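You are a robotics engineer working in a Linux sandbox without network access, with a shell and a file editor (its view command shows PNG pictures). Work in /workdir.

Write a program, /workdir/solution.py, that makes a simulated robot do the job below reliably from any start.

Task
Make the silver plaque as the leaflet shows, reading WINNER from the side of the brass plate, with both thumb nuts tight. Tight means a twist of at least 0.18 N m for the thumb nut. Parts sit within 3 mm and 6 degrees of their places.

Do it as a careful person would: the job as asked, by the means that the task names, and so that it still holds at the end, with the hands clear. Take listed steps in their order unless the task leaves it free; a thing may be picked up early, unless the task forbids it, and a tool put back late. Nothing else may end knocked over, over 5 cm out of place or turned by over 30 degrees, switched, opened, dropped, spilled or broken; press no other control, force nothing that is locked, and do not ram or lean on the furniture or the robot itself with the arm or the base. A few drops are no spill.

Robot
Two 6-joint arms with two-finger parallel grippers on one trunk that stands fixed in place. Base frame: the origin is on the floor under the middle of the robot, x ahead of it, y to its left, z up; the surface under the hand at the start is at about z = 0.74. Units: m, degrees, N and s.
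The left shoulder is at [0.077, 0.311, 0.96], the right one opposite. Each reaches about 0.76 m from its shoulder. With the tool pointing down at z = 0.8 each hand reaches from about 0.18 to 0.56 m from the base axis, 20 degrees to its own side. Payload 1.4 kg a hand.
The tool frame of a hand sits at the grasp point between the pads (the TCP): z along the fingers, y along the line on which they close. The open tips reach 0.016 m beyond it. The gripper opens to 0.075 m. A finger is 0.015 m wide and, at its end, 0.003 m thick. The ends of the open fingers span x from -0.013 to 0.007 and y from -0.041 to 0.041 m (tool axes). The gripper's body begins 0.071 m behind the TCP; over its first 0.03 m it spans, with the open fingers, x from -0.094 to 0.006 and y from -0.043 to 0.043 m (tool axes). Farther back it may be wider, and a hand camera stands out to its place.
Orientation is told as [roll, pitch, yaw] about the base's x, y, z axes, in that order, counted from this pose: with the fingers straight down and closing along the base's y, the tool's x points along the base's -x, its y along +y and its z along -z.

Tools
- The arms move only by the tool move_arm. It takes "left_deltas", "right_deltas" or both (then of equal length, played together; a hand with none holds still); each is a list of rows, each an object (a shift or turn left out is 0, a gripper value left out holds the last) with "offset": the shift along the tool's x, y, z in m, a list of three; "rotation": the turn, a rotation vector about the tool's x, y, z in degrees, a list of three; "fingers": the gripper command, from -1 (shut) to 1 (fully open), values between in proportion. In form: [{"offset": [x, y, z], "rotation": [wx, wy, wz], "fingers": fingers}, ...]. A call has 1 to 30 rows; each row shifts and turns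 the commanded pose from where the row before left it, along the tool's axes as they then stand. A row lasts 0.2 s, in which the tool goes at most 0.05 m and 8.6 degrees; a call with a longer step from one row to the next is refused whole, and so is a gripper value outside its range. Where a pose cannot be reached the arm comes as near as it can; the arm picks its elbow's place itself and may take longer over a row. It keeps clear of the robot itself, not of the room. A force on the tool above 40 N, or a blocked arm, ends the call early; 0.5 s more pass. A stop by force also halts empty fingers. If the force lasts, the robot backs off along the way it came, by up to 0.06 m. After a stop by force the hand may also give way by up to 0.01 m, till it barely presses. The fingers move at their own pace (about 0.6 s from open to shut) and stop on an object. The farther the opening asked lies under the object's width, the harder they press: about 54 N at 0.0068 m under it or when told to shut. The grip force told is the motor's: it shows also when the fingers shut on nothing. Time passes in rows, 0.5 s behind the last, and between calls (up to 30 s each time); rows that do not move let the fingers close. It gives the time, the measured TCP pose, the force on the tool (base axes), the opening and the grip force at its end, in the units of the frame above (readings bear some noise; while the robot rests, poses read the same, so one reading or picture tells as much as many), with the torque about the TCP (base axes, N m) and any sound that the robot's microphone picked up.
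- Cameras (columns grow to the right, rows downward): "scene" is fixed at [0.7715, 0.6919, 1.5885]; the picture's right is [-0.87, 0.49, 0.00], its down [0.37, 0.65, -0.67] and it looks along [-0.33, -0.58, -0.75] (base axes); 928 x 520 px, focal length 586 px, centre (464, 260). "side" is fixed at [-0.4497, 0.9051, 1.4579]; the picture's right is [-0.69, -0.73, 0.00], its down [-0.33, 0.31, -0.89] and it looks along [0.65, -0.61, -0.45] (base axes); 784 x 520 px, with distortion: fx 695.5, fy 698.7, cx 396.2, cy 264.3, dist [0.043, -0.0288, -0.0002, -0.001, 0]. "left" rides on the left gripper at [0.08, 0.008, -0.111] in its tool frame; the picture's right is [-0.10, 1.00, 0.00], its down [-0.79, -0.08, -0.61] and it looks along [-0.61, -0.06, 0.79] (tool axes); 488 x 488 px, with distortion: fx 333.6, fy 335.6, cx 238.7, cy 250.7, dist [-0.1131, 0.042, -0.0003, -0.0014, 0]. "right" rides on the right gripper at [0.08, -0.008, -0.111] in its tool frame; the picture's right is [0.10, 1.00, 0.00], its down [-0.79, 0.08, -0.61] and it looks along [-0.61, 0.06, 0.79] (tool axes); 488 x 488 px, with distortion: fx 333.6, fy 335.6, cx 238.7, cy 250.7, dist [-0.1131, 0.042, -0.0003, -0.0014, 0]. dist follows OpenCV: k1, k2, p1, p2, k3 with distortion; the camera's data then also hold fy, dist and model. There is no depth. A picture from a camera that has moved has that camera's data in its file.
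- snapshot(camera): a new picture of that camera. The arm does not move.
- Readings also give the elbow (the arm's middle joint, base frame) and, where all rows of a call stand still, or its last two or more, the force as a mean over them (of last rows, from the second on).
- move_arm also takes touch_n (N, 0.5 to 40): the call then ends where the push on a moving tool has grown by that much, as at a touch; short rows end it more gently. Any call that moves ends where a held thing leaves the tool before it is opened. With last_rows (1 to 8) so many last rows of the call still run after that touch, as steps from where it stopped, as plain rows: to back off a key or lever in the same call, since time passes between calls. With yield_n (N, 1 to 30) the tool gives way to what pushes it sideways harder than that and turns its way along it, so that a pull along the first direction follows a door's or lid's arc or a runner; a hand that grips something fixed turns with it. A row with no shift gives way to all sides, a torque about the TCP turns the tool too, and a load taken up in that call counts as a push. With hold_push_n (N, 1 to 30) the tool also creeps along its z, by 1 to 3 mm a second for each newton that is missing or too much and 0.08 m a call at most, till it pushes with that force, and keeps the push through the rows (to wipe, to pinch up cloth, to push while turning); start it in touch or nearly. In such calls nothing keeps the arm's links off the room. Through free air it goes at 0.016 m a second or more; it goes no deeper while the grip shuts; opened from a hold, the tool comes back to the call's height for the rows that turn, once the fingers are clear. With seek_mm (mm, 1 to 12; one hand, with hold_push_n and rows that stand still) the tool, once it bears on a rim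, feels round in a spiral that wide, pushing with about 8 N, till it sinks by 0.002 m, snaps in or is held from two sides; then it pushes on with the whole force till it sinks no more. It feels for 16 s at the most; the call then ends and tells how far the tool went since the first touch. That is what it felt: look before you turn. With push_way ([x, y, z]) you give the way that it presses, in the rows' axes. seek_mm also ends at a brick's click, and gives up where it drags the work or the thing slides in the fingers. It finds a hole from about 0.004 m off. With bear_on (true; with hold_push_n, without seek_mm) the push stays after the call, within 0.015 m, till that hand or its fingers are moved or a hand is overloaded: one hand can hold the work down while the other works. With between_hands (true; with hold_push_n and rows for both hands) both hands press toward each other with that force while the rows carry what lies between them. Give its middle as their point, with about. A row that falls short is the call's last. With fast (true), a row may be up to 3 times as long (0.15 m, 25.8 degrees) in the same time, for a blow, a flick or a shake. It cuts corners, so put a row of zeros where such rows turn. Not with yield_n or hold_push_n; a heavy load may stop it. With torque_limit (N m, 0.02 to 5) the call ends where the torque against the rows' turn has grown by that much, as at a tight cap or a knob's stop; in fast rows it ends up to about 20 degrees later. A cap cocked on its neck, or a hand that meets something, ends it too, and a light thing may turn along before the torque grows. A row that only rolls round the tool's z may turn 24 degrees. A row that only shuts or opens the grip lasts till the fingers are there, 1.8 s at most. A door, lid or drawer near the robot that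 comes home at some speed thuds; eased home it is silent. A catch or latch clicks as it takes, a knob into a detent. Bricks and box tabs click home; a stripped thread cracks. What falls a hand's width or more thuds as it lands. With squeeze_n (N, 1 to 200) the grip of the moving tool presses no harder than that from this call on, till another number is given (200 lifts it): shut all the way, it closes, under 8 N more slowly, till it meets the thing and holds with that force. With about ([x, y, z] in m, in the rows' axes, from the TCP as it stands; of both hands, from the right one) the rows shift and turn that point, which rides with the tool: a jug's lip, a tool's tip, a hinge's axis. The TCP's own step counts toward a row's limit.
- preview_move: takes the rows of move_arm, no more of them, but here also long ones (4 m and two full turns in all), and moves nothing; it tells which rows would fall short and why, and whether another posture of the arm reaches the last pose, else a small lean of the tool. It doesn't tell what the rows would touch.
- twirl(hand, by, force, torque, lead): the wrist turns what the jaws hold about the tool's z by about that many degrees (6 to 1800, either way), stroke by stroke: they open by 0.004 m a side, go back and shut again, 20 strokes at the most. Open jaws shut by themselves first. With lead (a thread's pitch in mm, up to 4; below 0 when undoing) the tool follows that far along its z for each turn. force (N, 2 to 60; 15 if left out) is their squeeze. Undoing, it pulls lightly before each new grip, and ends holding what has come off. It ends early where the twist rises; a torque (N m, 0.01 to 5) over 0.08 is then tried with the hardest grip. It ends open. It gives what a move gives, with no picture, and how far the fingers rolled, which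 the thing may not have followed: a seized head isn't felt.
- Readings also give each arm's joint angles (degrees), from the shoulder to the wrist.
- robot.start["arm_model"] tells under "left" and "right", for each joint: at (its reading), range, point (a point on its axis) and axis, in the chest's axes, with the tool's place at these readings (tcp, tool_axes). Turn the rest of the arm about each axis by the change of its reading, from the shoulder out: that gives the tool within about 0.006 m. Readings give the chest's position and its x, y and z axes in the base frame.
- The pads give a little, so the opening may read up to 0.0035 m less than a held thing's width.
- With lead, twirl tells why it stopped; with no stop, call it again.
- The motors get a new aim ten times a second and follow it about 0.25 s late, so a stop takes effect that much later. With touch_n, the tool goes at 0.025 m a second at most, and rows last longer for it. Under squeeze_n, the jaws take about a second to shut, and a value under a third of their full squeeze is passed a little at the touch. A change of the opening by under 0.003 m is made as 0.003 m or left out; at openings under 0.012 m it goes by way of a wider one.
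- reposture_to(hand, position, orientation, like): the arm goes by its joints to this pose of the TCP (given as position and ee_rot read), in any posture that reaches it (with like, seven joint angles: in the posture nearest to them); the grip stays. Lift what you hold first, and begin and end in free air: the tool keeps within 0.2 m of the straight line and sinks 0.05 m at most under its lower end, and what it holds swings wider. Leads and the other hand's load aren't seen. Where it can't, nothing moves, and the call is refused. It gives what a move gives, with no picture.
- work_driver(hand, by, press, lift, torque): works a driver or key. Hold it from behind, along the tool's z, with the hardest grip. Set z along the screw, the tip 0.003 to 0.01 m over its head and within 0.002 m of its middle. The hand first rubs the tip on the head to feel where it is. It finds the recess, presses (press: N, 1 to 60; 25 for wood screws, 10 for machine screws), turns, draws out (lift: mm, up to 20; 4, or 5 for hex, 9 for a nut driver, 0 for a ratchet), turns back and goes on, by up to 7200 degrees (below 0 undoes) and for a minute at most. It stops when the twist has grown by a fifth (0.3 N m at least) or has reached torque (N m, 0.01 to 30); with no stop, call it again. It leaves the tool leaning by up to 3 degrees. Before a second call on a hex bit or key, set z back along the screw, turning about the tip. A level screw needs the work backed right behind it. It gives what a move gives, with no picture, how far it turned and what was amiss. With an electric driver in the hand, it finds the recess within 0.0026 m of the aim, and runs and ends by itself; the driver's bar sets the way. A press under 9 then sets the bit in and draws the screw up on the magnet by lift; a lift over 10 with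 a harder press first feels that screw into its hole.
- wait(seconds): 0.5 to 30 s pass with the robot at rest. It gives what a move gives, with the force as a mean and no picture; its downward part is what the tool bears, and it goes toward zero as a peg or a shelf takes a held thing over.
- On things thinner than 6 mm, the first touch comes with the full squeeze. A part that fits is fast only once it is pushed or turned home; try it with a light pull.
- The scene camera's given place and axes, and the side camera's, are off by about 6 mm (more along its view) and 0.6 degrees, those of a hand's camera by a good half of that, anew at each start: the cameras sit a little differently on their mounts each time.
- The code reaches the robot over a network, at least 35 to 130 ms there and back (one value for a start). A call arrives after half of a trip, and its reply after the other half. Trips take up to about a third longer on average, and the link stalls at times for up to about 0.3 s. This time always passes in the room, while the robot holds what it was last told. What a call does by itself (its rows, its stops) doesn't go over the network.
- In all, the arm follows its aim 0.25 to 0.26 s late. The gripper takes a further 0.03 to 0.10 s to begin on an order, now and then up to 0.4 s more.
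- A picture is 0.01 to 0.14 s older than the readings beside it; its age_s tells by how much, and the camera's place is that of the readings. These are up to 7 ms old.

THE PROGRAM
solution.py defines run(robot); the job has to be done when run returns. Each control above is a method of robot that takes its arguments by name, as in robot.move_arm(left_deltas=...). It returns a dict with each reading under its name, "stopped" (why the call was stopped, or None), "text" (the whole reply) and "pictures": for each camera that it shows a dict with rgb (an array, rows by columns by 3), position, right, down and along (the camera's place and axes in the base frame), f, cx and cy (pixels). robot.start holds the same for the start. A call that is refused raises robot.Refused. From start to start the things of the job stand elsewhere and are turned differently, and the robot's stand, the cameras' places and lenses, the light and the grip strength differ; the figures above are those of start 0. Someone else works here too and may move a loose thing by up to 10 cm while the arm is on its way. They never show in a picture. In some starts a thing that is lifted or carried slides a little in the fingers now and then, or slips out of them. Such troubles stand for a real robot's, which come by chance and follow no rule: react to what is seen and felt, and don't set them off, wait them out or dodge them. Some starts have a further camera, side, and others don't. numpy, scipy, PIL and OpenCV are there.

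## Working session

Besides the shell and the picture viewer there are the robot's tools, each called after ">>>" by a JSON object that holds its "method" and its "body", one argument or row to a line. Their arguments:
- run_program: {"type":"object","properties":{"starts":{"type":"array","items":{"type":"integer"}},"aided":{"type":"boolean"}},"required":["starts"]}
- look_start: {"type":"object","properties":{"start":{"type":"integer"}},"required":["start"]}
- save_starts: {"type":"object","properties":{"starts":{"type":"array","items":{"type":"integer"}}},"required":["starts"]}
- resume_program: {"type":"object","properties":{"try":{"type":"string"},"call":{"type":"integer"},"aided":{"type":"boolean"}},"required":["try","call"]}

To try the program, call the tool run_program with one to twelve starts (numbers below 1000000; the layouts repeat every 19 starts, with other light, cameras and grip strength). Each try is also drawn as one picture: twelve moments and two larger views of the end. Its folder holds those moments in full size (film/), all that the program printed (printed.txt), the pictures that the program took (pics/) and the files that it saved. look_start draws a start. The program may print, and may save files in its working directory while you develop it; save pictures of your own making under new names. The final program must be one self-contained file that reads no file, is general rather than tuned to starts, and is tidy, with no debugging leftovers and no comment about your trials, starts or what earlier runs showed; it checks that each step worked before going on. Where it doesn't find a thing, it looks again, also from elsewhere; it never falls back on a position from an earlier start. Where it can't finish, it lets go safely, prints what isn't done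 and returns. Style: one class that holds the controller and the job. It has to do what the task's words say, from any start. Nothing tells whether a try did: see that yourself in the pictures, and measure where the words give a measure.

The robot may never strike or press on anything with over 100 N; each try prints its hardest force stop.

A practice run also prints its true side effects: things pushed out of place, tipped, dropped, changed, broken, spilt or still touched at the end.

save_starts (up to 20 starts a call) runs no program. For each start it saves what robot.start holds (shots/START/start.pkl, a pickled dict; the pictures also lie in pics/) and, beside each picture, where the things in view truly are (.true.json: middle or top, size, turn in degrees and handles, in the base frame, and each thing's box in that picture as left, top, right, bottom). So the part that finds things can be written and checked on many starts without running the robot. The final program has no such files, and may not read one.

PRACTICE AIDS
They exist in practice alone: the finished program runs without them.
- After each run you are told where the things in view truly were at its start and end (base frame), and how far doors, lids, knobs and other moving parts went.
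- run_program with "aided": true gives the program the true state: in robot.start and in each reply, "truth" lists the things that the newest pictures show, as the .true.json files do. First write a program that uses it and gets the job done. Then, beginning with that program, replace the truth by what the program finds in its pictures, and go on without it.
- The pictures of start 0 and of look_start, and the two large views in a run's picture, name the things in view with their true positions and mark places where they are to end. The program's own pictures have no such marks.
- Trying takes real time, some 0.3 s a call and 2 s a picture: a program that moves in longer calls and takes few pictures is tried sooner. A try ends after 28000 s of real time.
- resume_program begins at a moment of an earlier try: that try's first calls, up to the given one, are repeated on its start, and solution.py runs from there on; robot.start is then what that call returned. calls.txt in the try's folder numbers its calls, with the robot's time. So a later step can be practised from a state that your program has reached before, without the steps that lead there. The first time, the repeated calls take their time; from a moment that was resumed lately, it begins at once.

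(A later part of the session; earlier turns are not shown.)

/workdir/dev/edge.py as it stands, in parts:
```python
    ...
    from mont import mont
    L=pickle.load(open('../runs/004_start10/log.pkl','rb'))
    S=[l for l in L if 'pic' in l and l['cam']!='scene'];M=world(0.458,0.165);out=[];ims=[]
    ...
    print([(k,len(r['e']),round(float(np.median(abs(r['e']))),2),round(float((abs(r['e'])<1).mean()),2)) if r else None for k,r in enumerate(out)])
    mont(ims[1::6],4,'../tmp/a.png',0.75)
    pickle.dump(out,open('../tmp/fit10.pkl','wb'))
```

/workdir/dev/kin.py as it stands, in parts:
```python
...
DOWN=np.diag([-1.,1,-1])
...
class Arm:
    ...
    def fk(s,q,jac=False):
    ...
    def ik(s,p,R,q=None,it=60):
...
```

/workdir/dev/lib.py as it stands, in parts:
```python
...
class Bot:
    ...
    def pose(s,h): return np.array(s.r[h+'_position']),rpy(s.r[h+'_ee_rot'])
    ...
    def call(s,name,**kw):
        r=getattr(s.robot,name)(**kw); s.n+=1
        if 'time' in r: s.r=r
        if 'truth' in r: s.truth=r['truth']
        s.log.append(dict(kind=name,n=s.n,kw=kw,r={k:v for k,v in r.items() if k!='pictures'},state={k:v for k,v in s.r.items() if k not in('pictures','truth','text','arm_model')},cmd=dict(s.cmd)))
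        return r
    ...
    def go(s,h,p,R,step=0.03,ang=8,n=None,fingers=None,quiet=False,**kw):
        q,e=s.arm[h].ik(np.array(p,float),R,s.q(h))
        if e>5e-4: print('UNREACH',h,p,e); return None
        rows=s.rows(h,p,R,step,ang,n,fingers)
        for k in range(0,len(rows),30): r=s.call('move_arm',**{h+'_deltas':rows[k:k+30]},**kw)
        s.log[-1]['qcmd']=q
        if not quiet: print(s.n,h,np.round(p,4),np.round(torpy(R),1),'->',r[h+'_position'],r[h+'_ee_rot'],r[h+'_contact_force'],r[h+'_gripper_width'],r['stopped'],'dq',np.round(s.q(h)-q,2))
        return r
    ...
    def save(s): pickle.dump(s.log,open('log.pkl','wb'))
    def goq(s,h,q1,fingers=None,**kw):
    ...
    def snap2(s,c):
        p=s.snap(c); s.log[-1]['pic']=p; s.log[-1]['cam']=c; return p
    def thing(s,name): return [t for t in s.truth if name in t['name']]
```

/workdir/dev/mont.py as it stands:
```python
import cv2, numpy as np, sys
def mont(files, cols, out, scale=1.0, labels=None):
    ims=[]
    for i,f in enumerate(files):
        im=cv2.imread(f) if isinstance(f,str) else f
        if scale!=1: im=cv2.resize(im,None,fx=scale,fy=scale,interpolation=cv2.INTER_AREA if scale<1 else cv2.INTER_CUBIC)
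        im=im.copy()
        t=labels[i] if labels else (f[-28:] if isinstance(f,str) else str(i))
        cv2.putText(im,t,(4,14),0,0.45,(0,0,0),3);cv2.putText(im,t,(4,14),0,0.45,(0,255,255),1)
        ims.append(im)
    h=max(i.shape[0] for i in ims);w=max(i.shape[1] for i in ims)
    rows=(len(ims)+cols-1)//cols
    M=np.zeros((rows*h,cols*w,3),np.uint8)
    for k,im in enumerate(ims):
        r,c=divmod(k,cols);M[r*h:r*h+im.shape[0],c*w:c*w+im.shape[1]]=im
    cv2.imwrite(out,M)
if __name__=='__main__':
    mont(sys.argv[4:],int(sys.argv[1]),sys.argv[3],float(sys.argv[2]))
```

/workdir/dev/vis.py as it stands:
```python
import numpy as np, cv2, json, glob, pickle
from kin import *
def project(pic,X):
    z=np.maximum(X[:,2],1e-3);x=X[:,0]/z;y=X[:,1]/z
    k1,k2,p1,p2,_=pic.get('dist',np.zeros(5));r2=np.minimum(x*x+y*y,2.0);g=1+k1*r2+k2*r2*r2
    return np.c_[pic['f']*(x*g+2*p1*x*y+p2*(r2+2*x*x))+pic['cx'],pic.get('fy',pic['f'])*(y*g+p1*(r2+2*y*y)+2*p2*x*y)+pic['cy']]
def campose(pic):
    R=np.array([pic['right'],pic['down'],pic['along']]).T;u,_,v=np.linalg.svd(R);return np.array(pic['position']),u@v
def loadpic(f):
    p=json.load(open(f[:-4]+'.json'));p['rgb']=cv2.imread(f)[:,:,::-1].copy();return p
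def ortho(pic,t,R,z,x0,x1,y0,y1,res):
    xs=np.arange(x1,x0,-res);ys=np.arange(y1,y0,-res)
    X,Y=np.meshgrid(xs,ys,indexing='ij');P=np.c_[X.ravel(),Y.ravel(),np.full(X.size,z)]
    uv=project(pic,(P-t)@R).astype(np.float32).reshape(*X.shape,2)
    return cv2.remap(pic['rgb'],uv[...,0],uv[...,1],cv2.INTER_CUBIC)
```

```bash
cd /workdir/dev; cat > err2.py <<'E'
from edge import *
from scipy.optimize import least_squares
np.set_printoptions(precision=2,suppress=True,linewidth=170)
D=pickle.load(open('../tmp/D.pkl','rb'))
st=pickle.load(open('../shots/0/start.pkl','rb'))
import copy
def run(key,use):
    s,h=key;o=[d for d in D[key] if np.linalg.norm(d['t']-d['t0'])<0.028];a=Arm(st,h)
    Rm=o[0]['Rt'].T@o[0]['R0'];tm=o[0]['Rt'].T@(o[0]['t0']-o[0]['p'])
    for d in o:
        d['qq'],_=a.ik(d['p'],d['Rt'],d['q']);p,R,J,P=a.fk(d['qq'],True)
        ms=[(1.5,(P[1]+P[2])/2,1),(1.0,(P[2]+P[3])/2,2),(0.45,P[3],3),(0.4,P[4],4),(0.75,p+R@np.array([-0.04,0,-0.1]),5)]
        d['g']=np.array([sum(J[3:,i]@np.cross(c-P[i],[0,0,-9.8*m]) for m,c,k in ms if k>=i) for i in range(6)])
        d['s']=np.sign(d['qcmd']-d['q']) if 'qcmd' in d else np.zeros(6)
    spec=dict(off=(6,3.),mt=(3,3.),mr=(3,.5),sag=(6,.5),back=(6,.3),bt=(3,5.),br=(3,.5),gain=(6,1.),link=(18,1.),axis=(18,.3),sin=(12,1.),tr=(3,3.))
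    spec={k:v for k,v in spec.items() if k in use};sig=np.concatenate([[v[1]]*v[0] for v in spec.values()])
    def un(x):
        r={};i=0
        for k,(n,_) in spec.items(): r[k]=x[i:i+n];i+=n
        return r
    def res(x,raw=False):
        u=un(x);e=[];b=copy.copy(a)
        if 'link' in u: b.P=a.P+u['link'].reshape(6,3)/1000
        if 'axis' in u: b.A=a.A+np.radians(u['axis'].reshape(6,3));b.A/=np.linalg.norm(b.A,axis=1)[:,None]
        for d in o:
            q=d['qq']+u.get('off',0)+u.get('sag',0)*d['g']+u.get('back',0)*d['s']+u.get('gain',0)*(d['qq']-[0,30,90,60,90,0])/100
            if 'sin' in u: q=q+u['sin'][:6]*np.sin(np.radians(d['qq']))+u['sin'][6:]*np.cos(np.radians(d['qq']))
            p,R=b.fk(q)
            if 'bt' in u: B=rv(np.radians(u['br']));p=B@(p-a.P[0])+a.P[0]+u['bt']/1000;R=B@R
            if 'tr' in u: R=R@rv(np.radians(u['tr']))
            t=p+R@(tm+u['mt']/1000);Rc=R@Rm@rv(np.radians(u['mr']))
            ref=Rm.T@-tm
            e.append(np.r_[(t+Rc@ref-d['t']-d['R']@ref)*1000/0.4,np.degrees(Rot.from_matrix(Rc@d['R'].T).as_rotvec())/0.15])
        if raw: return np.array(e)*[.4,.4,.4,.15,.15,.15]
        return np.r_[np.ravel(e),x/sig]
    r=least_squares(res,np.zeros(len(sig)),max_nfev=6)
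    print(key,len(o),'rms',np.sqrt((res(r.x,True)**2).mean(0)),' '.join(f'{k}{v}' for k,v in un(r.x).items() if k not in('link','axis','sin')))
import sys
for use in (['off'],['off','sag'],['off','sag','back'],['off','sag','back','bt','br'],['off','sag','back','bt','br','gain'],['off','sag','back','bt','br','link','axis']):
    print(use)
    for key in ((10,'left'),(10,'right'),(0,'left')): run(key,use+['mt','mr'])
E
timeout 500 python3 err2.py
```

```text
['off']
(10, 'left') 35 rms [1.96 2.08 1.41 0.26 0.23 0.17] off[-1.11  0.87 -1.01  1.51 -1.55  1.7 ] mt[ 1.01  0.61 -3.56] mr[ 0.21 -0.01 -0.11]
(10, 'right') 36 rms [1.6  1.08 1.46 0.3  0.34 0.17] off[ 1.42 -0.2   0.68 -1.88  2.82  0.61] mt[ 0.78  4.08 -0.45] mr[-0.59  0.04 -0.27]
(0, 'left') 33 rms [1.71 1.64 1.13 0.26 0.31 0.19] off[ 1.57 -0.99  2.1  -3.45  1.81 -2.62] mt[-3.11 -2.83 -2.31] mr[-0.37  0.17  0.43]
['off', 'sag']
(10, 'left') 35 rms [1.46 2.02 0.85 0.3  0.24 0.17] off[-1.13  1.53 -3.66  1.84 -1.54  1.67] mt[ 1.23  0.58 -2.19] mr[ 0.14 -0.01 -0.11] sag[ 0.   -0.06  0.43  0.81 -0.9   0.11]
(10, 'right') 36 rms [1.46 1.16 1.1  0.27 0.29 0.16] off[ 1.45 -1.72  0.67 -1.93  2.85  0.62] mt[0.65 3.85 1.06] mr[-0.47  0.07 -0.22] sag[-0.    0.1   0.06 -0.08  0.09 -0.03]
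(0, 'left') 33 rms [1.53 1.61 0.51 0.34 0.26 0.19] off[ 1.56 -2.19  3.21 -3.21  1.76 -2.63] mt[-3.07 -2.81 -0.39] mr[-0.34  0.18  0.43] sag[-0.    0.09 -0.22  0.15  1.54  0.11]
['off', 'sag', 'back']
(10, 'left') 35 rms [1.31 1.8  0.75 0.28 0.23 0.15] off[-1.18  1.47 -4.18  1.83 -1.57  1.65] mt[ 1.41  0.35 -2.83] mr[ 0.11 -0.01 -0.09] sag[-0.   -0.04  0.53  0.4  -0.56  0.08] back[-0.17 -0.02  0.09 -0.06 -0.02 -0.07]
(10, 'right') 36 rms [1.06 1.   1.07 0.31 0.26 0.13] off[ 1.45 -1.4   0.4  -2.02  2.88  0.62] mt[ 0.76  3.86 -0.17] mr[-0.5   0.08 -0.21] sag[ 0.    0.09  0.11 -0.25  0.27 -0.09] back[-0.15  0.04  0.04  0.01 -0.07 -0.11]
(0, 'left') 33 rms [1.53 1.61 0.51 0.34 0.26 0.19] off[ 1.56 -2.19  3.21 -3.21  1.76 -2.63] mt[-3.07 -2.81 -0.39] mr[-0.34  0.18  0.43] sag[-0.    0.09 -0.22  0.15  1.54  0.11] back[0. 0. 0. 0. 0. 0.]
['off', 'sag', 'back', 'bt', 'br']
(10, 'left') 35 rms [0.34 0.45 0.28 0.09 0.1  0.09] off[-0.48 -0.4   0.95  1.37 -1.96  2.32] mt[ 2.12  0.1  -4.08] mr[ 0.17 -0.05 -0.12] sag[-0.    0.06 -0.11  0.9   1.04  0.02] back[-0.1  -0.05 -0.01 -0.05 -0.05 -0.08] bt[ 8.65  3.51 -2.56] br[ 0.27 -0.64  0.01]
(10, 'right') 36 rms [0.46 0.49 0.28 0.05 0.09 0.07] off[ 0.38  0.51  0.23 -2.    2.19 -0.19] mt[0.08 2.5  0.15] mr[-0.34  0.37  0.09] sag[ 0.    0.04 -0.07  0.33  0.86 -0.01] back[-0.14 -0.03 -0.   -0.01 -0.04 -0.03] bt[-8.39  3.3  -0.43] br[-0.01 -1.13  0.01]
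(0, 'left') 33 rms [0.63 0.75 0.28 0.09 0.15 0.15] off[ 0.35 -0.98  0.19 -2.6   1.73 -3.78] mt[-3.43 -1.99  1.1 ] mr[-0.31  0.08  0.33] sag[-0.    0.06  0.1   0.64  1.08  0.03] back[-0.  0. -0.  0. -0. -0.] bt[-7.81 -6.34 -0.46] br[-0.1  -0.22 -0.01]
['off', 'sag', 'back', 'bt', 'br', 'gain']
(10, 'left') 35 rms [0.29 0.42 0.27 0.1  0.09 0.08] off[-0.49  0.01  0.88  1.4  -1.96  2.31] mt[ 2.14  0.06 -4.47] mr[ 0.14 -0.06 -0.12] sag[ 0.    0.   -0.07  0.74  0.13  0.02] back[-0.1  -0.03  0.02 -0.03 -0.03 -0.06] bt[ 8.85  3.28 -3.15] br[ 0.27 -0.63  0.01] gain[-0.06  0.3  -0.53 -0.74 -0.95 -0.06]
(10, 'right') 36 rms [0.43 0.46 0.26 0.06 0.08 0.07] off[ 0.58  0.13 -0.2  -1.7   2.21 -0.14] mt[0.07 2.51 0.52] mr[-0.35  0.36  0.08] sag[ 0.    0.12 -0.08  0.45  0.27 -0.04] back[-0.14 -0.03 -0.01 -0.01 -0.03 -0.03] bt[-8.74  2.42 -0.98] br[ 0.14 -1.25  0.02] gain[-0.34 -0.52  0.54  0.31 -0.98 -0.05]
(0, 'left') 33 rms [0.6  0.75 0.28 0.08 0.13 0.14] off[ 0.43 -1.13  0.25 -2.52  1.74 -3.78] mt[-3.48 -1.96  0.75] mr[-0.33  0.08  0.32] sag[-0.    0.07  0.06  0.32  0.11 -0.01] back[ 0. -0. -0. -0. -0. -0.] bt[-8.21 -6.19 -0.9 ] br[-0.06 -0.15 -0.01] gain[-0.29 -0.62 -0.39 -0.77 -0.83 -0.05]
['off', 'sag', 'back', 'bt', 'br', 'link', 'axis']
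(10, 'left') 35 rms [0.28 0.4  0.26 0.08 0.09 0.09] off[-0.42 -0.58  0.95  1.16 -1.96  2.32] mt[ 1.97  0.21 -4.34] mr[ 0.09 -0.08 -0.15] sag[ 0.    0.06 -0.07  1.02  0.86  0.01] back[-0.1  -0.04  0.01 -0.04 -0.05 -0.08] bt[ 8.48  3.35 -1.97] br[ 0.28 -0.38  0.01]
(10, 'right') 36 rms [0.4  0.43 0.26 0.06 0.08 0.07] off[ 0.36  0.25  0.08 -1.91  2.19 -0.22] mt[ 0.45  2.37 -0.  ] mr[-0.38  0.31  0.04] sag[ 0.    0.03 -0.05  0.43  0.62 -0.01] back[-0.14 -0.03 -0.01 -0.01 -0.06 -0.02] bt[-8.62  3.52 -0.7 ] br[ 0.04 -0.77  0.01]
(0, 'left') 33 rms [0.57 0.72 0.27 0.08 0.13 0.15] off[ 0.45 -0.83  0.67 -3.06  1.92 -3.72] mt[-2.75 -1.97  0.47] mr[-0.26  0.08  0.33] sag[-0.    0.03  0.07  0.7   0.9   0.01] back[ 0. -0. -0. -0. -0. -0.] bt[-7.31 -7.    1.06] br[-0.15 -0.24 -0.01]
```

```bash
cd /workdir; cat > solution.py <<'E'
import sys; sys.path.insert(0,'/workdir/dev')
from lib import *
def run(robot):
    b=Bot(robot,400);h='left';a=b.arm[h]
    b.go(h,[0.42,0.22,0.84],DOWN)
    q,_=a.ik(np.array([0.42,0.22,0.84]),DOWN,b.q(h))
    def step(d):
        r=b.goq(h,q+d);p,R=b.pose(h);qq,_=a.ik(p,R,b.q(h));print('cmd',np.round(np.array(d)*np.ones(6),2),'got',np.round(qq-q,2),np.round((p-a.fk(q)[0])*1000,1),r['left_contact_force'])
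    for d in (-3,-2,-1,-0.8,-0.6,-0.4,-0.2,0,0.2,0.4,0.6,1.0,0.6,0.2,0,-0.2,-0.4,-0.6,-0.8,-1.0,-1.2,-1.4,-2,-2,-2): step(d)
    print('dither')
    for tgt in (0,0.3,-0.3,0.1):
      for amp in ([1.6,-1.4,1.2,-1.0,.8,-.6,.4,-.2,0],):
        rows=[]
        for k in amp:
            p,R=a.fk(q+tgt+k*np.array([.4,1.2,1.2,.8,.7,.7]));rows+=b.rows(h,p,R,n=1)
        b.call('move_arm',left_deltas=rows);p,R=b.pose(h);qq,_=a.ik(p,R,b.q(h));print(tgt,np.round(qq-q-tgt,2),np.round((p-a.fk(q+tgt)[0])*1000,1))
    print('unreachable');r=b.call('move_arm',left_deltas=[dict(offset=[-.03,0,0])]*8);print(r['left_position'],r['stopped'],r['text'][-400:])
    r=b.call('move_arm',left_deltas=[dict(offset=[.03,0,0])]*4);print(r['left_position'],r['stopped'])
    b.cmd[h]=b.pose(h)
    b.go(h,[0.415,0.16,0.83],DOWN,fingers=-1);b.snap2(h)
    print('touch');r=b.go(h,[0.415,0.16,0.74],DOWN,touch_n=4,step=0.004);print(r['text'][:300])
    r=b.call('move_arm',left_deltas=[dict(offset=[0,0,-.02])]);print(r['left_position'],r['stopped'])
    b.cmd[h]=b.pose(h);b.go(h,[0.40,0.212,0.83],DOWN,fingers=-0.2);b.go(h,[0.412,0.212,0.83],DOWN);b.snap2(h);b.snap2('scene');b.snap2('side')
    print('push rest');b.go(h,[0.412,0.24,0.80],DOWN,fingers=-1);b.go(h,[0.412,0.24,0.772],DOWN);b.snap2(h);b.go(h,[0.412,0.205,0.772],DOWN,step=0.004,touch_n=10);b.snap2(h);print(b.thing('rest'),b.thing('board'))
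    b.save()
E
cd dev; python3 - <<'E'
from vis import *
from mont import mont
L=pickle.load(open('../runs/004_start10/log.pkl','rb'))
S=[l for l in L if l.get('cam')=='left'];o=[]
for k in (1,7,9):
    im=S[k]['pic']['rgb'][180:488,:,::-1];im=(255*(im/255.)**0.55).astype(np.uint8);im=cv2.resize(im,None,fx=2,fy=2,interpolation=cv2.INTER_CUBIC)
    for x in range(0,488,50): cv2.line(im,(2*x,0),(2*x,10),(0,0,255),1);cv2.putText(im,str(x),(2*x,24),0,.4,(0,0,255))
    for y in range(200,488,50): cv2.line(im,(0,2*(y-180)),(10,2*(y-180)),(0,0,255),1);cv2.putText(im,str(y),(12,2*(y-180)),0,.4,(0,0,255))
    o.append(im);print(S[k]['state']['left_gripper_width'])
im=cv2.imread('../shots/13/pics/000_scene.png')[0:205,300:625];o.append(cv2.resize((255*(im/255.)**0.55).astype(np.uint8),None,fx=3,fy=3,interpolation=cv2.INTER_CUBIC))
mont(o,2,'../tmp/a.png',labels=['']*4)
E
```

```text
0.075
0.038
0.0
```

>>> {"method": "run_program", "body": {
  "starts": [0],
  "aided": true
}}

```text
start 0: the program crashed; ended at 28 s after 27 calls; force stops 0; side effects: none; picture: runs/006_start0/film.png
truly, at the start (base frame, m): backing strip middle [0.458, 0.065, 0.765], turned -90.0 degrees; window strip middle [0.37, 0.065, 0.765], turned -90.0 degrees; star tile middle [0.488, -0.173, 0.759], turned -32.0 degrees; letter w tile middle [0.37, 0.315, 0.759], turned 0.0 degrees; letter i tile middle [0.365, -0.288, 0.759], turned 9.0 degrees; letter n tile middle [0.639, 0.328, 0.759], turned 9.0 degrees; letter n tile middle [0.44, -0.185, 0.759], turned -90.0 degrees; letter e tile middle [0.343, 0.403, 0.759], turned -91.0 degrees; letter r tile middle [0.399, 0.422, 0.759], turned -3.0 degrees; star tile middle [0.71, -0.304, 0.756], turned -23.0 degrees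; thumb nut middle [0.644, 0.376, 0.76], turned 7.0 degrees; thumb nut middle [0.48, -0.225, 0.76], turned 91.0 degrees; letter t tile middle [0.37, -0.185, 0.759], turned -180.0 degrees; letter l tile middle [0.44, 0.315, 0.759], turned -90.0 degrees; strip rest middle [0.415, 0.065, 0.755], turned -90.0 degrees; plaque base middle [0.572, 0.065, 0.775], turned -90.0 degrees
truly, at the end (base frame, m): backing strip middle [0.458, 0.065, 0.765], turned -90.0 degrees; window strip middle [0.37, 0.065, 0.765], turned -90.0 degrees; star tile middle [0.488, -0.173, 0.759], turned -32.0 degrees; letter w tile middle [0.37, 0.315, 0.759], turned 0.0 degrees; letter i tile middle [0.365, -0.288, 0.759], turned 9.0 degrees; letter n tile middle [0.639, 0.328, 0.759], turned 9.0 degrees; letter n tile middle [0.44, -0.185, 0.759], turned -90.0 degrees; letter e tile middle [0.343, 0.403, 0.759], turned -91.0 degrees; letter r tile middle [0.399, 0.422, 0.759], turned -3.0 degrees; star tile middle [0.71, -0.304, 0.756], turned -23.0 degrees; thumb nut middle [0.644, 0.376, 0.76], turned 7.0 degrees; thumb nut middle [0.48, -0.225, 0.76], turned 91.0 degrees; letter l tile middle [0.44, 0.315, 0.759], turned -90.0 degrees; strip rest middle [0.415, 0.065, 0.755], turned -90.0 degrees; plaque base middle [0.572, 0.065, 0.775], turned -90.0 degrees; letter t tile middle [0.37, -0.185, 0.759], turned -180.0 degrees
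.4 0.4 0.4 0.4] got [ 0.09 -0.3   0.08 -0.01 -0.16 -0.11] [ 0.  -1.   1.6] [1.0, 0.3, 0.2]
cmd [0.6 0.6 0.6 0.6 0.6 0.6] got [ 0.36 -0.11  0.76  0.18  0.04 -0.04] [-5.3 -1.1 -1.7] [1.8, 0.1, 0.8]
cmd [1. 1. 1. 1. 1. 1.] got [0.89 0.43 0.8  0.83 0.59 0.49] [-9.8 -2.4 -4.6] [0.2, 0.5, 0.6]
cmd [0.6 0.6 0.6 0.6 0.6 0.6] got [0.65 0.35 1.   0.5  0.53 0.55] [-9.1 -1.2 -5. ] [-1.2, 0.7, -0.5]
cmd [0.2 0.2 0.2 0.2 0.2 0.2] got [0.55 0.34 0.6  0.47 0.42 0.44] [-6.6 -1.3 -3.7] [-0.8, -0.9, -0.7]
cmd [0. 0. 0. 0. 0. 0.] got [0.29 0.41 0.46 0.23 0.39 0.39] [-4.6 -0.1 -3.9] [-3.3, 0.4, -2.0]
cmd [-0.2 -0.2 -0.2 -0.2 -0.2 -0.2] got [0.14 0.31 0.38 0.18 0.23 0.34] [-3.6  0.2 -3. ] [-1.7, 0.3, -0.6]
cmd [-0.4 -0.4 -0.4 -0.4 -0.4 -0.4] got [-0.13  0.33 -0.11 -0.2   0.1   0.17] [ 1.   0.8 -1.8] [1.3, -0.6, -0.1]
cmd [-0.6 -0.6 -0.6 -0.6 -0.6 -0.6] got [-0.52  0.34 -0.41 -0.31 -0.34 -0.32] [ 3.4  2.  -0.9] [0.7, -0.9, -1.0]
cmd [-0.8 -0.8 -0.8 -0.8 -0.8 -0.8] got [-0.65  0.23 -0.49 -0.46 -0.57 -0.35] [4.8 1.9 0. ] [1.4, -0.9, -1.0]
cmd [-1. -1. -1. -1. -1. -1.] got [-0.78  0.08 -0.57 -0.68 -0.8  -0.48] [6.5 1.9 1.1] [3.5, -1.0, -0.3]
cmd [-1.2 -1.2 -1.2 -1.2 -1.2 -1.2] got [-0.93 -0.16 -0.77 -0.84 -0.8  -0.93] [9.  2.8 3.2] [-0.5, -0.2, -0.7]
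cmd [-1.4 -1.4 -1.4 -1.4 -1.4 -1.4] got [-1.13 -0.26 -1.51 -0.96 -1.03 -0.94] [14.   2.6  6.4] [1.0, -1.4, -1.5]
cmd [-2. -2. -2. -2. -2. -2.] got [-1.69 -0.86 -1.62 -1.65 -1.75 -1.81] [19.1  4.1 10.4] [0.8, -0.4, -0.5]
cmd [-2. -2. -2. -2. -2. -2.] got [-1.72 -0.86 -1.66 -1.63 -1.74 -1.73] [19.2  4.2 10.5] [1.2, 0.0, -1.5]
cmd [-2. -2. -2. -2. -2. -2.] got [-1.72 -0.84 -1.7  -1.6  -1.74 -1.74] [19.3  4.2 10.6] [0.5, -0.3, -0.7]
dither
Traceback (most recent call last):
  File "solution.py", line 16, in run
    b.call('move_arm',left_deltas=rows);p,R=b.pose(h);qq,_=a.ik(p,R,b.q(h));print(tgt,np.round(qq-q-tgt,2),np.round((p-a.fk(q+tgt)[0])*1000,1))
    ~~~~~~^^^^^^^^^^^^^^^^^^^^^^^^^^^^^
  File "/workdir/dev/lib.py", line 15, in call
    r=getattr(s.robot,name)(**kw); s.n+=1
Refused: row 1 steps farther than a row can; nothing moved
```

View /workdir/tmp/a.png

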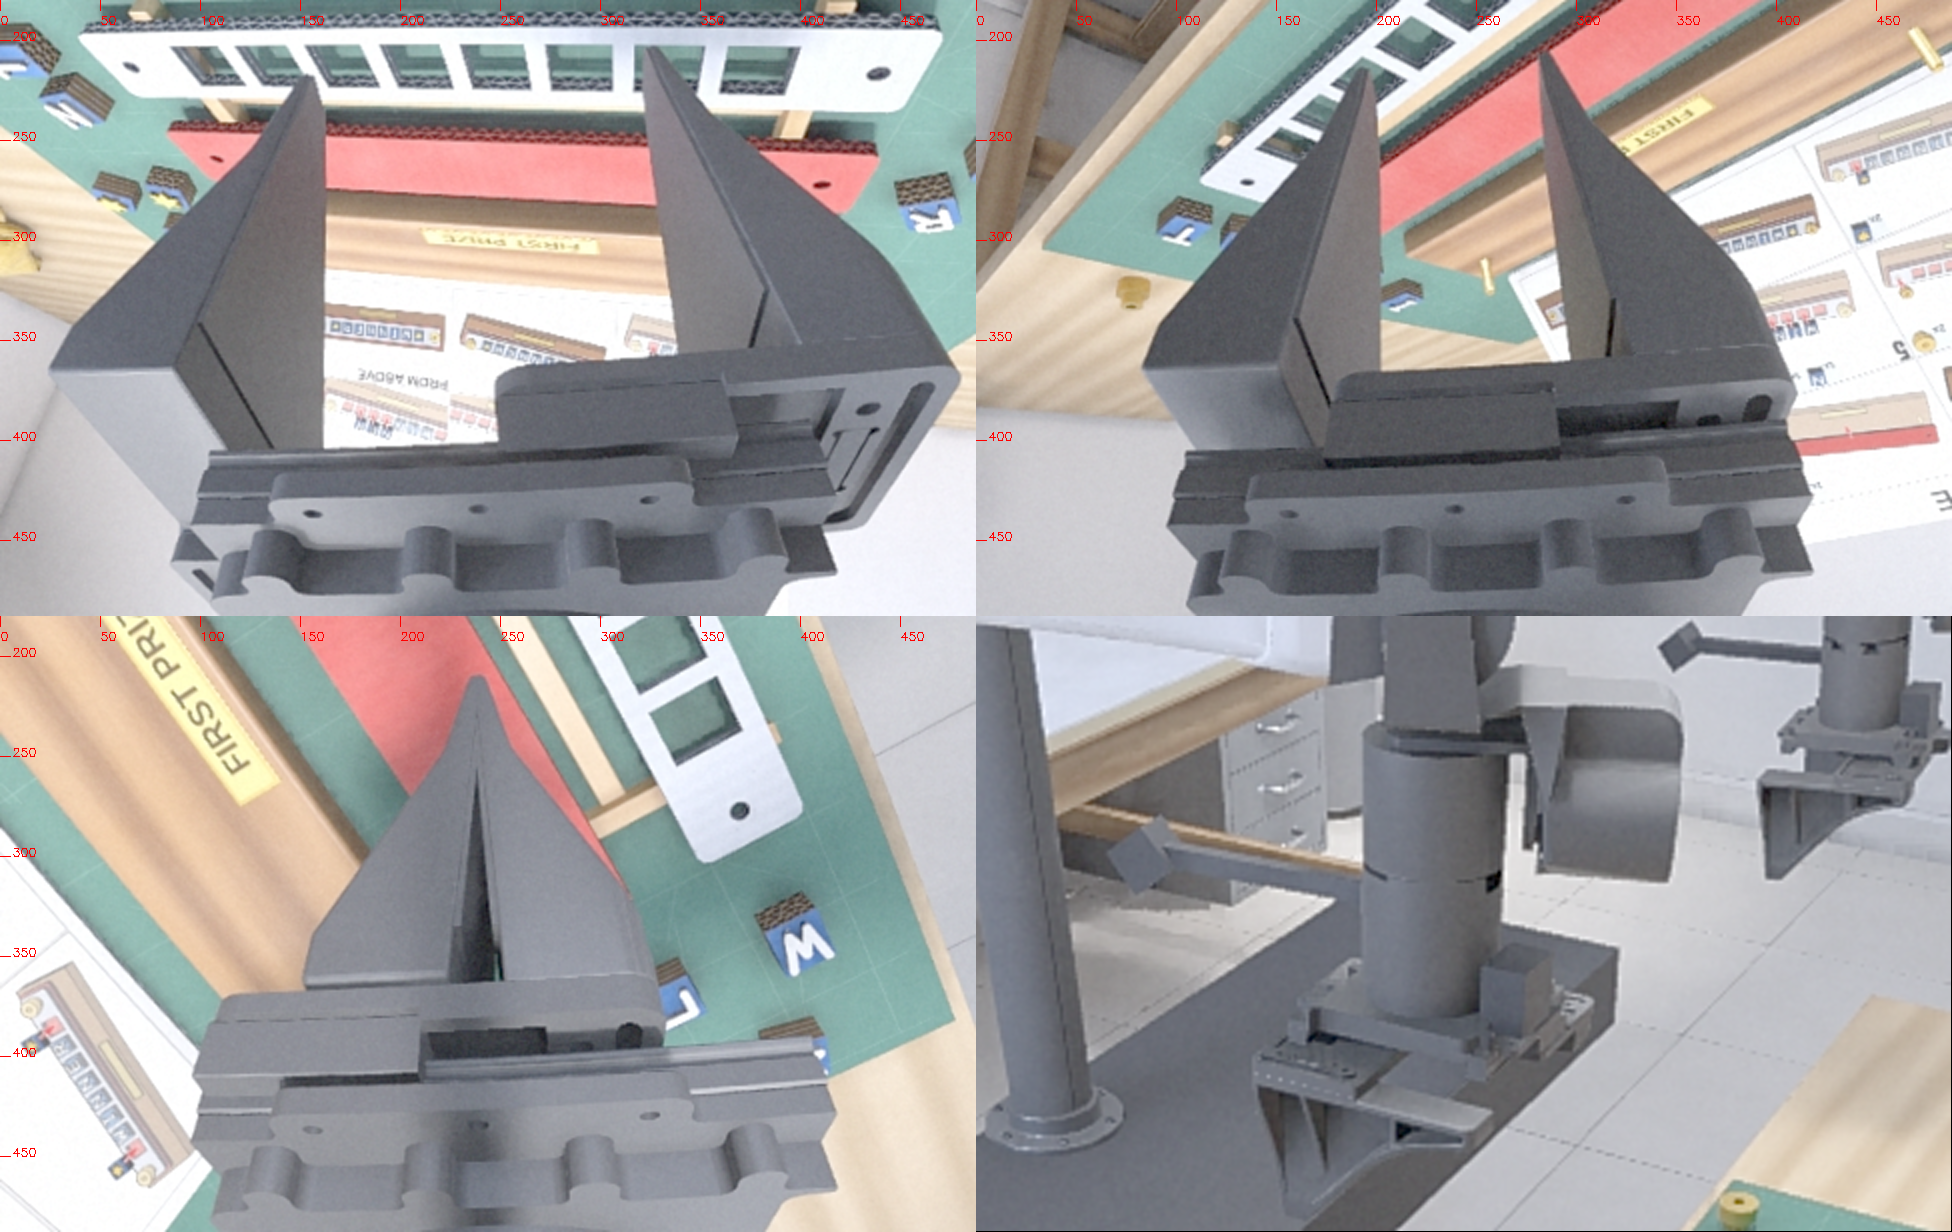

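```bash
cd /workdir; python3 - <<'E'
s=open('solution.py').read()
i=s.index("    def step(d)");j=s.index("    print('unreachable')")
s=s[:i]+'''    rng=np.random.default_rng(0);np.set_printoptions(precision=2)
    def play(qs,**kw):
        rows=[]
        for x in qs: rows+=b.rows(h,*a.fk(x))
        b.call('move_arm',left_deltas=rows,**kw);return a.ik(*b.pose(h),b.q(h))[0]
    D=np.array([.25,.9,.6,.4,.4,.4])
    meths=dict(
      d1=lambda t:[t+k*D*2 for k in (1,-.87,.75,-.62,.5,-.37,.25,-.12,0)],
      d2=lambda t:[t+k*D*2.5*(-1)**i for i,k in enumerate(np.linspace(1,0,16))],
      d3=lambda t:[t+k*D*1.8*(-1)**(i//2) for i,k in enumerate(np.linspace(1,0.2,20))]+[t],
      d4=lambda t:[t+k*D*np.array([1,1,-1,1,1,1])*3*(-1)**i for i,k in enumerate(np.linspace(1,0,24))],
      r1=lambda t:[t+k*np.array([1,1,-1,1,1,1])*1. for k in np.linspace(-3,0,7)],
      r2=lambda t:[t+k*np.array([1,-1,1,-1,1,1])*1. for k in np.linspace(-3,0,4)],
    )
    for name,f in meths.items():
        E=[];P=[]
        for k in range(8):
            t=q+rng.uniform(-1.5,1.5,6);qq=play(f(t));E.append(qq-t);P.append((a.fk(qq)[0]-a.fk(t)[0])*1000)
        print(name,np.mean(E,0),np.std(E,0),np.mean(P,0),np.std(P,0))
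    play([q])
'''+s[j:]
open('solution.py','w').write(s)
E
```

```text
(no output)
```

>>> {"method": "run_program", "body": {
  "starts": [0],
  "aided": true
}}

```text
start 0: the program ran to its end; ended at 194 s after 66 calls; force stops 0; side effects: none; picture: runs/007_start0/film.png
truly, at the start (base frame, m): backing strip middle [0.458, 0.065, 0.765], turned -90.0 degrees; window strip middle [0.37, 0.065, 0.765], turned -90.0 degrees; star tile middle [0.488, -0.173, 0.759], turned -32.0 degrees; letter w tile middle [0.37, 0.315, 0.759], turned 0.0 degrees; letter i tile middle [0.365, -0.288, 0.759], turned 9.0 degrees; letter n tile middle [0.639, 0.328, 0.759], turned 9.0 degrees; letter n tile middle [0.44, -0.185, 0.759], turned -90.0 degrees; letter e tile middle [0.343, 0.403, 0.759], turned -91.0 degrees; letter r tile middle [0.399, 0.422, 0.759], turned -3.0 degrees; star tile middle [0.71, -0.304, 0.756], turned -23.0 degrees; thumb nut middle [0.644, 0.376, 0.76], turned 7.0 degrees; thumb nut middle [0.48, -0.225, 0.76], turned 91.0 degrees; letter t tile middle [0.37, -0.185, 0.759], turned -180.0 degrees; letter l tile middle [0.44, 0.315, 0.759], turned -90.0 degrees; strip rest middle [0.415, 0.065, 0.755], turned -90.0 degrees; plaque base middle [0.572, 0.065, 0.775], turned -90.0 degrees
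truly, at the end (base frame, m): backing strip middle [0.458, 0.065, 0.765], turned -90.0 degrees; window strip middle [0.37, 0.065, 0.765], turned -90.0 degrees; star tile middle [0.488, -0.173, 0.759], turned -32.0 degrees; letter w tile middle [0.37, 0.315, 0.759], turned 0.0 degrees; letter i tile middle [0.365, -0.288, 0.759], turned 9.0 degrees; letter n tile middle [0.639, 0.328, 0.759], turned 9.0 degrees; letter n tile middle [0.44, -0.185, 0.759], turned -90.0 degrees; letter e tile middle [0.343, 0.403, 0.759], turned -91.0 degrees; letter r tile middle [0.399, 0.422, 0.759], turned -3.0 degrees; star tile middle [0.71, -0.304, 0.756], turned -23.0 degrees; thumb nut middle [0.644, 0.376, 0.76], turned 7.0 degrees; thumb nut middle [0.48, -0.225, 0.76], turned 91.0 degrees; letter l tile middle [0.44, 0.315, 0.759], turned -90.0 degrees; strip rest middle [0.415, 0.065, 0.755], turned -90.0 degrees; plaque base middle [0.572, 0.065, 0.775], turned -90.0 degrees; plaque project board middle [0.59, 0.065, 0.744], turned -90.0 degrees
[0.1  0.2  0.31 0.23 0.12 0.17] [-0.81  0.12  1.66] [0.75 0.52 0.32]
r2 [-0.2   0.99 -0.09  0.19 -0.51 -0.52] [0.05 0.25 0.19 0.19 0.09 0.1 ] [-2.41  0.7  -5.42] [0.66 0.4  1.67]
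unreachable
[0.5357, 0.2153, 0.8489] None .6, 0.0, 0.1]
right_contact_force: [0.2, -0.9, 0.6]
right_torque: [0.02, -0.01, 0.01]
right_gripper_width: 0.0751
right_finger_force: 0.1
right_joint angles: [27.0, 8.7, 0.0, 96.8, 74.2, 89.4, 26.9]
right_elbow: [0.113, -0.2734, 1.2212]
left joints allow a turn about the tool's z of: [130.0, -110.0]
chest position: [0.0001, 0.0, 0.96]
chest axes: [[1.0, 0.0, 0.0], [0.0, 1.0, 0.0], [0.0, 0.0, 1.0]]
[0.4043, 0.2212, 0.8292] None
53 left [0.41 0.16 0.83] [0. 0. 0.] -> [0.4242, 0.1597, 0.8425] [-0.5, -2.2, -0.3] [-3.8, 1.6, 0.5] 0.0 None dq [-0.26 -1.26 -1.23  0.29  0.2  -0.54]
touch
55 left [0.41 0.16 0.74] [0. 0. 0.] -> [0.4302, 0.1571, 0.7847] [-0.6, -2.5, 0.1] [0.8, -0.2, -0.2] 0.0 stopped in row 18 (left hand): the force on the tool changed by as much as was asked; the commanded pose now lies on the row's line, as far along as the tool got dq [-0.26 -4.76 -3.47  5.73  0.2  -0.14]
time: 187.2
left_position: [0.4302, 0.1571, 0.7847]
left_ee_rot: [-0.6, -2.5, 0.1]
left_contact_force: [0.8, -0.2, -0.2]
left_torque: [0.0, 0.02, 0.01]
left_gripper_width: 0.0
left_finger_force: 38.0
left_joint angles: [19.1, 44.8, 0.0, 87.5, 45.2, 90.2, 19.2]
left_elbow: [0.2548, 0.2331, 1.147]
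rig
[0.4229, 0.1589, 0.7935] None
57 left [0.4  0.21 0.83] [0. 0. 0.] -> [0.4073, 0.2074, 0.8361] [-0.3, -1.8, 0.2] [3.9, -0.7, -1.1] 0.03 None dq [ 0.46 -0.66 -0.76 -0.48  0.2   0.68]
58 left [0.41 0.21 0.83] [0. 0. 0.] -> [0.4157, 0.2089, 0.8428] [-0.4, -2.5, 0.2] [-3.9, -0.9, 0.5] 0.03 None dq [ 0.34 -2.6   0.72 -0.62  0.2   0.56]
push rest
62 left [0.41 0.24 0.8 ] [0. 0. 0.] -> [0.4219, 0.238, 0.8153] [-0.3, -2.4, 0.2] [0.9, -0.7, 0.4] 0.0 None dq [ 0.05 -1.92 -1.19  0.61  0.1   0.27]
63 left [0.41 0.24 0.77] [0. 0. 0.] -> [0.4225, 0.2382, 0.7857] [-0.2, -2.1, 0.2] [-1.2, -0.2, 1.0] 0.0 None dq [ 0.05 -1.54 -1.3   0.73  0.1   0.27]
65 left [0.41 0.2  0.77] [0. 0. 0.] -> [0.4189, 0.2061, 0.7841] [-0.3, -2.1, -0.2] [-2.9, 1.5, -0.2] 0.0 None dq [-0.32 -2.15  0.14 -0.2   0.1  -0.5 ]
[{'name': 'strip rest', 'centre': [0.415, 0.065, 0.755], 'size': [0.306, 0.15, 0.012], 'yaw': -90.0, 'tilt': 0, 'foot_top_z': [0.749, 0.761]}] [{'name': 'plaque project board', 'centre': [0.59, 0.065, 0.744], 'size': [0.72, 0.56, 0.009], 'yaw': -90.0, 'tilt': 0, 'foot_top_z': [0.74, 0.749]}]
```

```bash
cd /workdir; head -12 runs/007_start0/printed.txt | cut -c1-300
```

```text
1 left [0.42 0.22 0.84] [0. 0. 0.] -> [0.413, 0.2221, 0.8406] [0.0, 0.3, -0.1] [-4.9, 2.1, -1.1] 0.0751 None dq [-0.13 -1.41  2.07 -0.46 -0.1  -0.21]
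d1 [-0.02  0.06  0.08  0.04 -0.1  -0.06] [0.1  0.18 0.25 0.15 0.08 0.1 ] [-0.77  0.02 -0.58] [1.18 0.5  0.96]
d2 [-0.08  0.17 -0.1   0.22 -0.13 -0.11] [0.09 0.17 0.19 0.14 0.08 0.19] [-0.67  0.36 -0.54] [0.73 0.64 0.76]
d3 [ 0.03  0.03  0.35 -0.07 -0.03 -0.08] [0.08 0.13 0.21 0.13 0.05 0.08] [-1.82  0.17 -1.38] [0.92 0.44 0.94]
d4 [ 0.05  0.08  0.52 -0.25 -0.   -0.09] [0.11 0.12 0.16 0.11 0.05 0.1 ] [-2.18  0.2  -2.37] [0.73 0.72 0.67]
r1 [-0.17 -0.82  0.87 -0.62 -0.53 -0.58] [0.1  0.2  0.31 0.23 0.12 0.17] [-0.81  0.12  1.66] [0.75 0.52 0.32]
r2 [-0.2   0.99 -0.09  0.19 -0.51 -0.52] [0.05 0.25 0.19 0.19 0.09 0.1 ] [-2.41  0.7  -5.42] [0.66 0.4  1.67]
unreachable
[0.5357, 0.2153, 0.8489] None .6, 0.0, 0.1]
right_contact_force: [0.2, -0.9, 0.6]
right_torque: [0.02, -0.01, 0.01]
right_gripper_width: 0.0751
```

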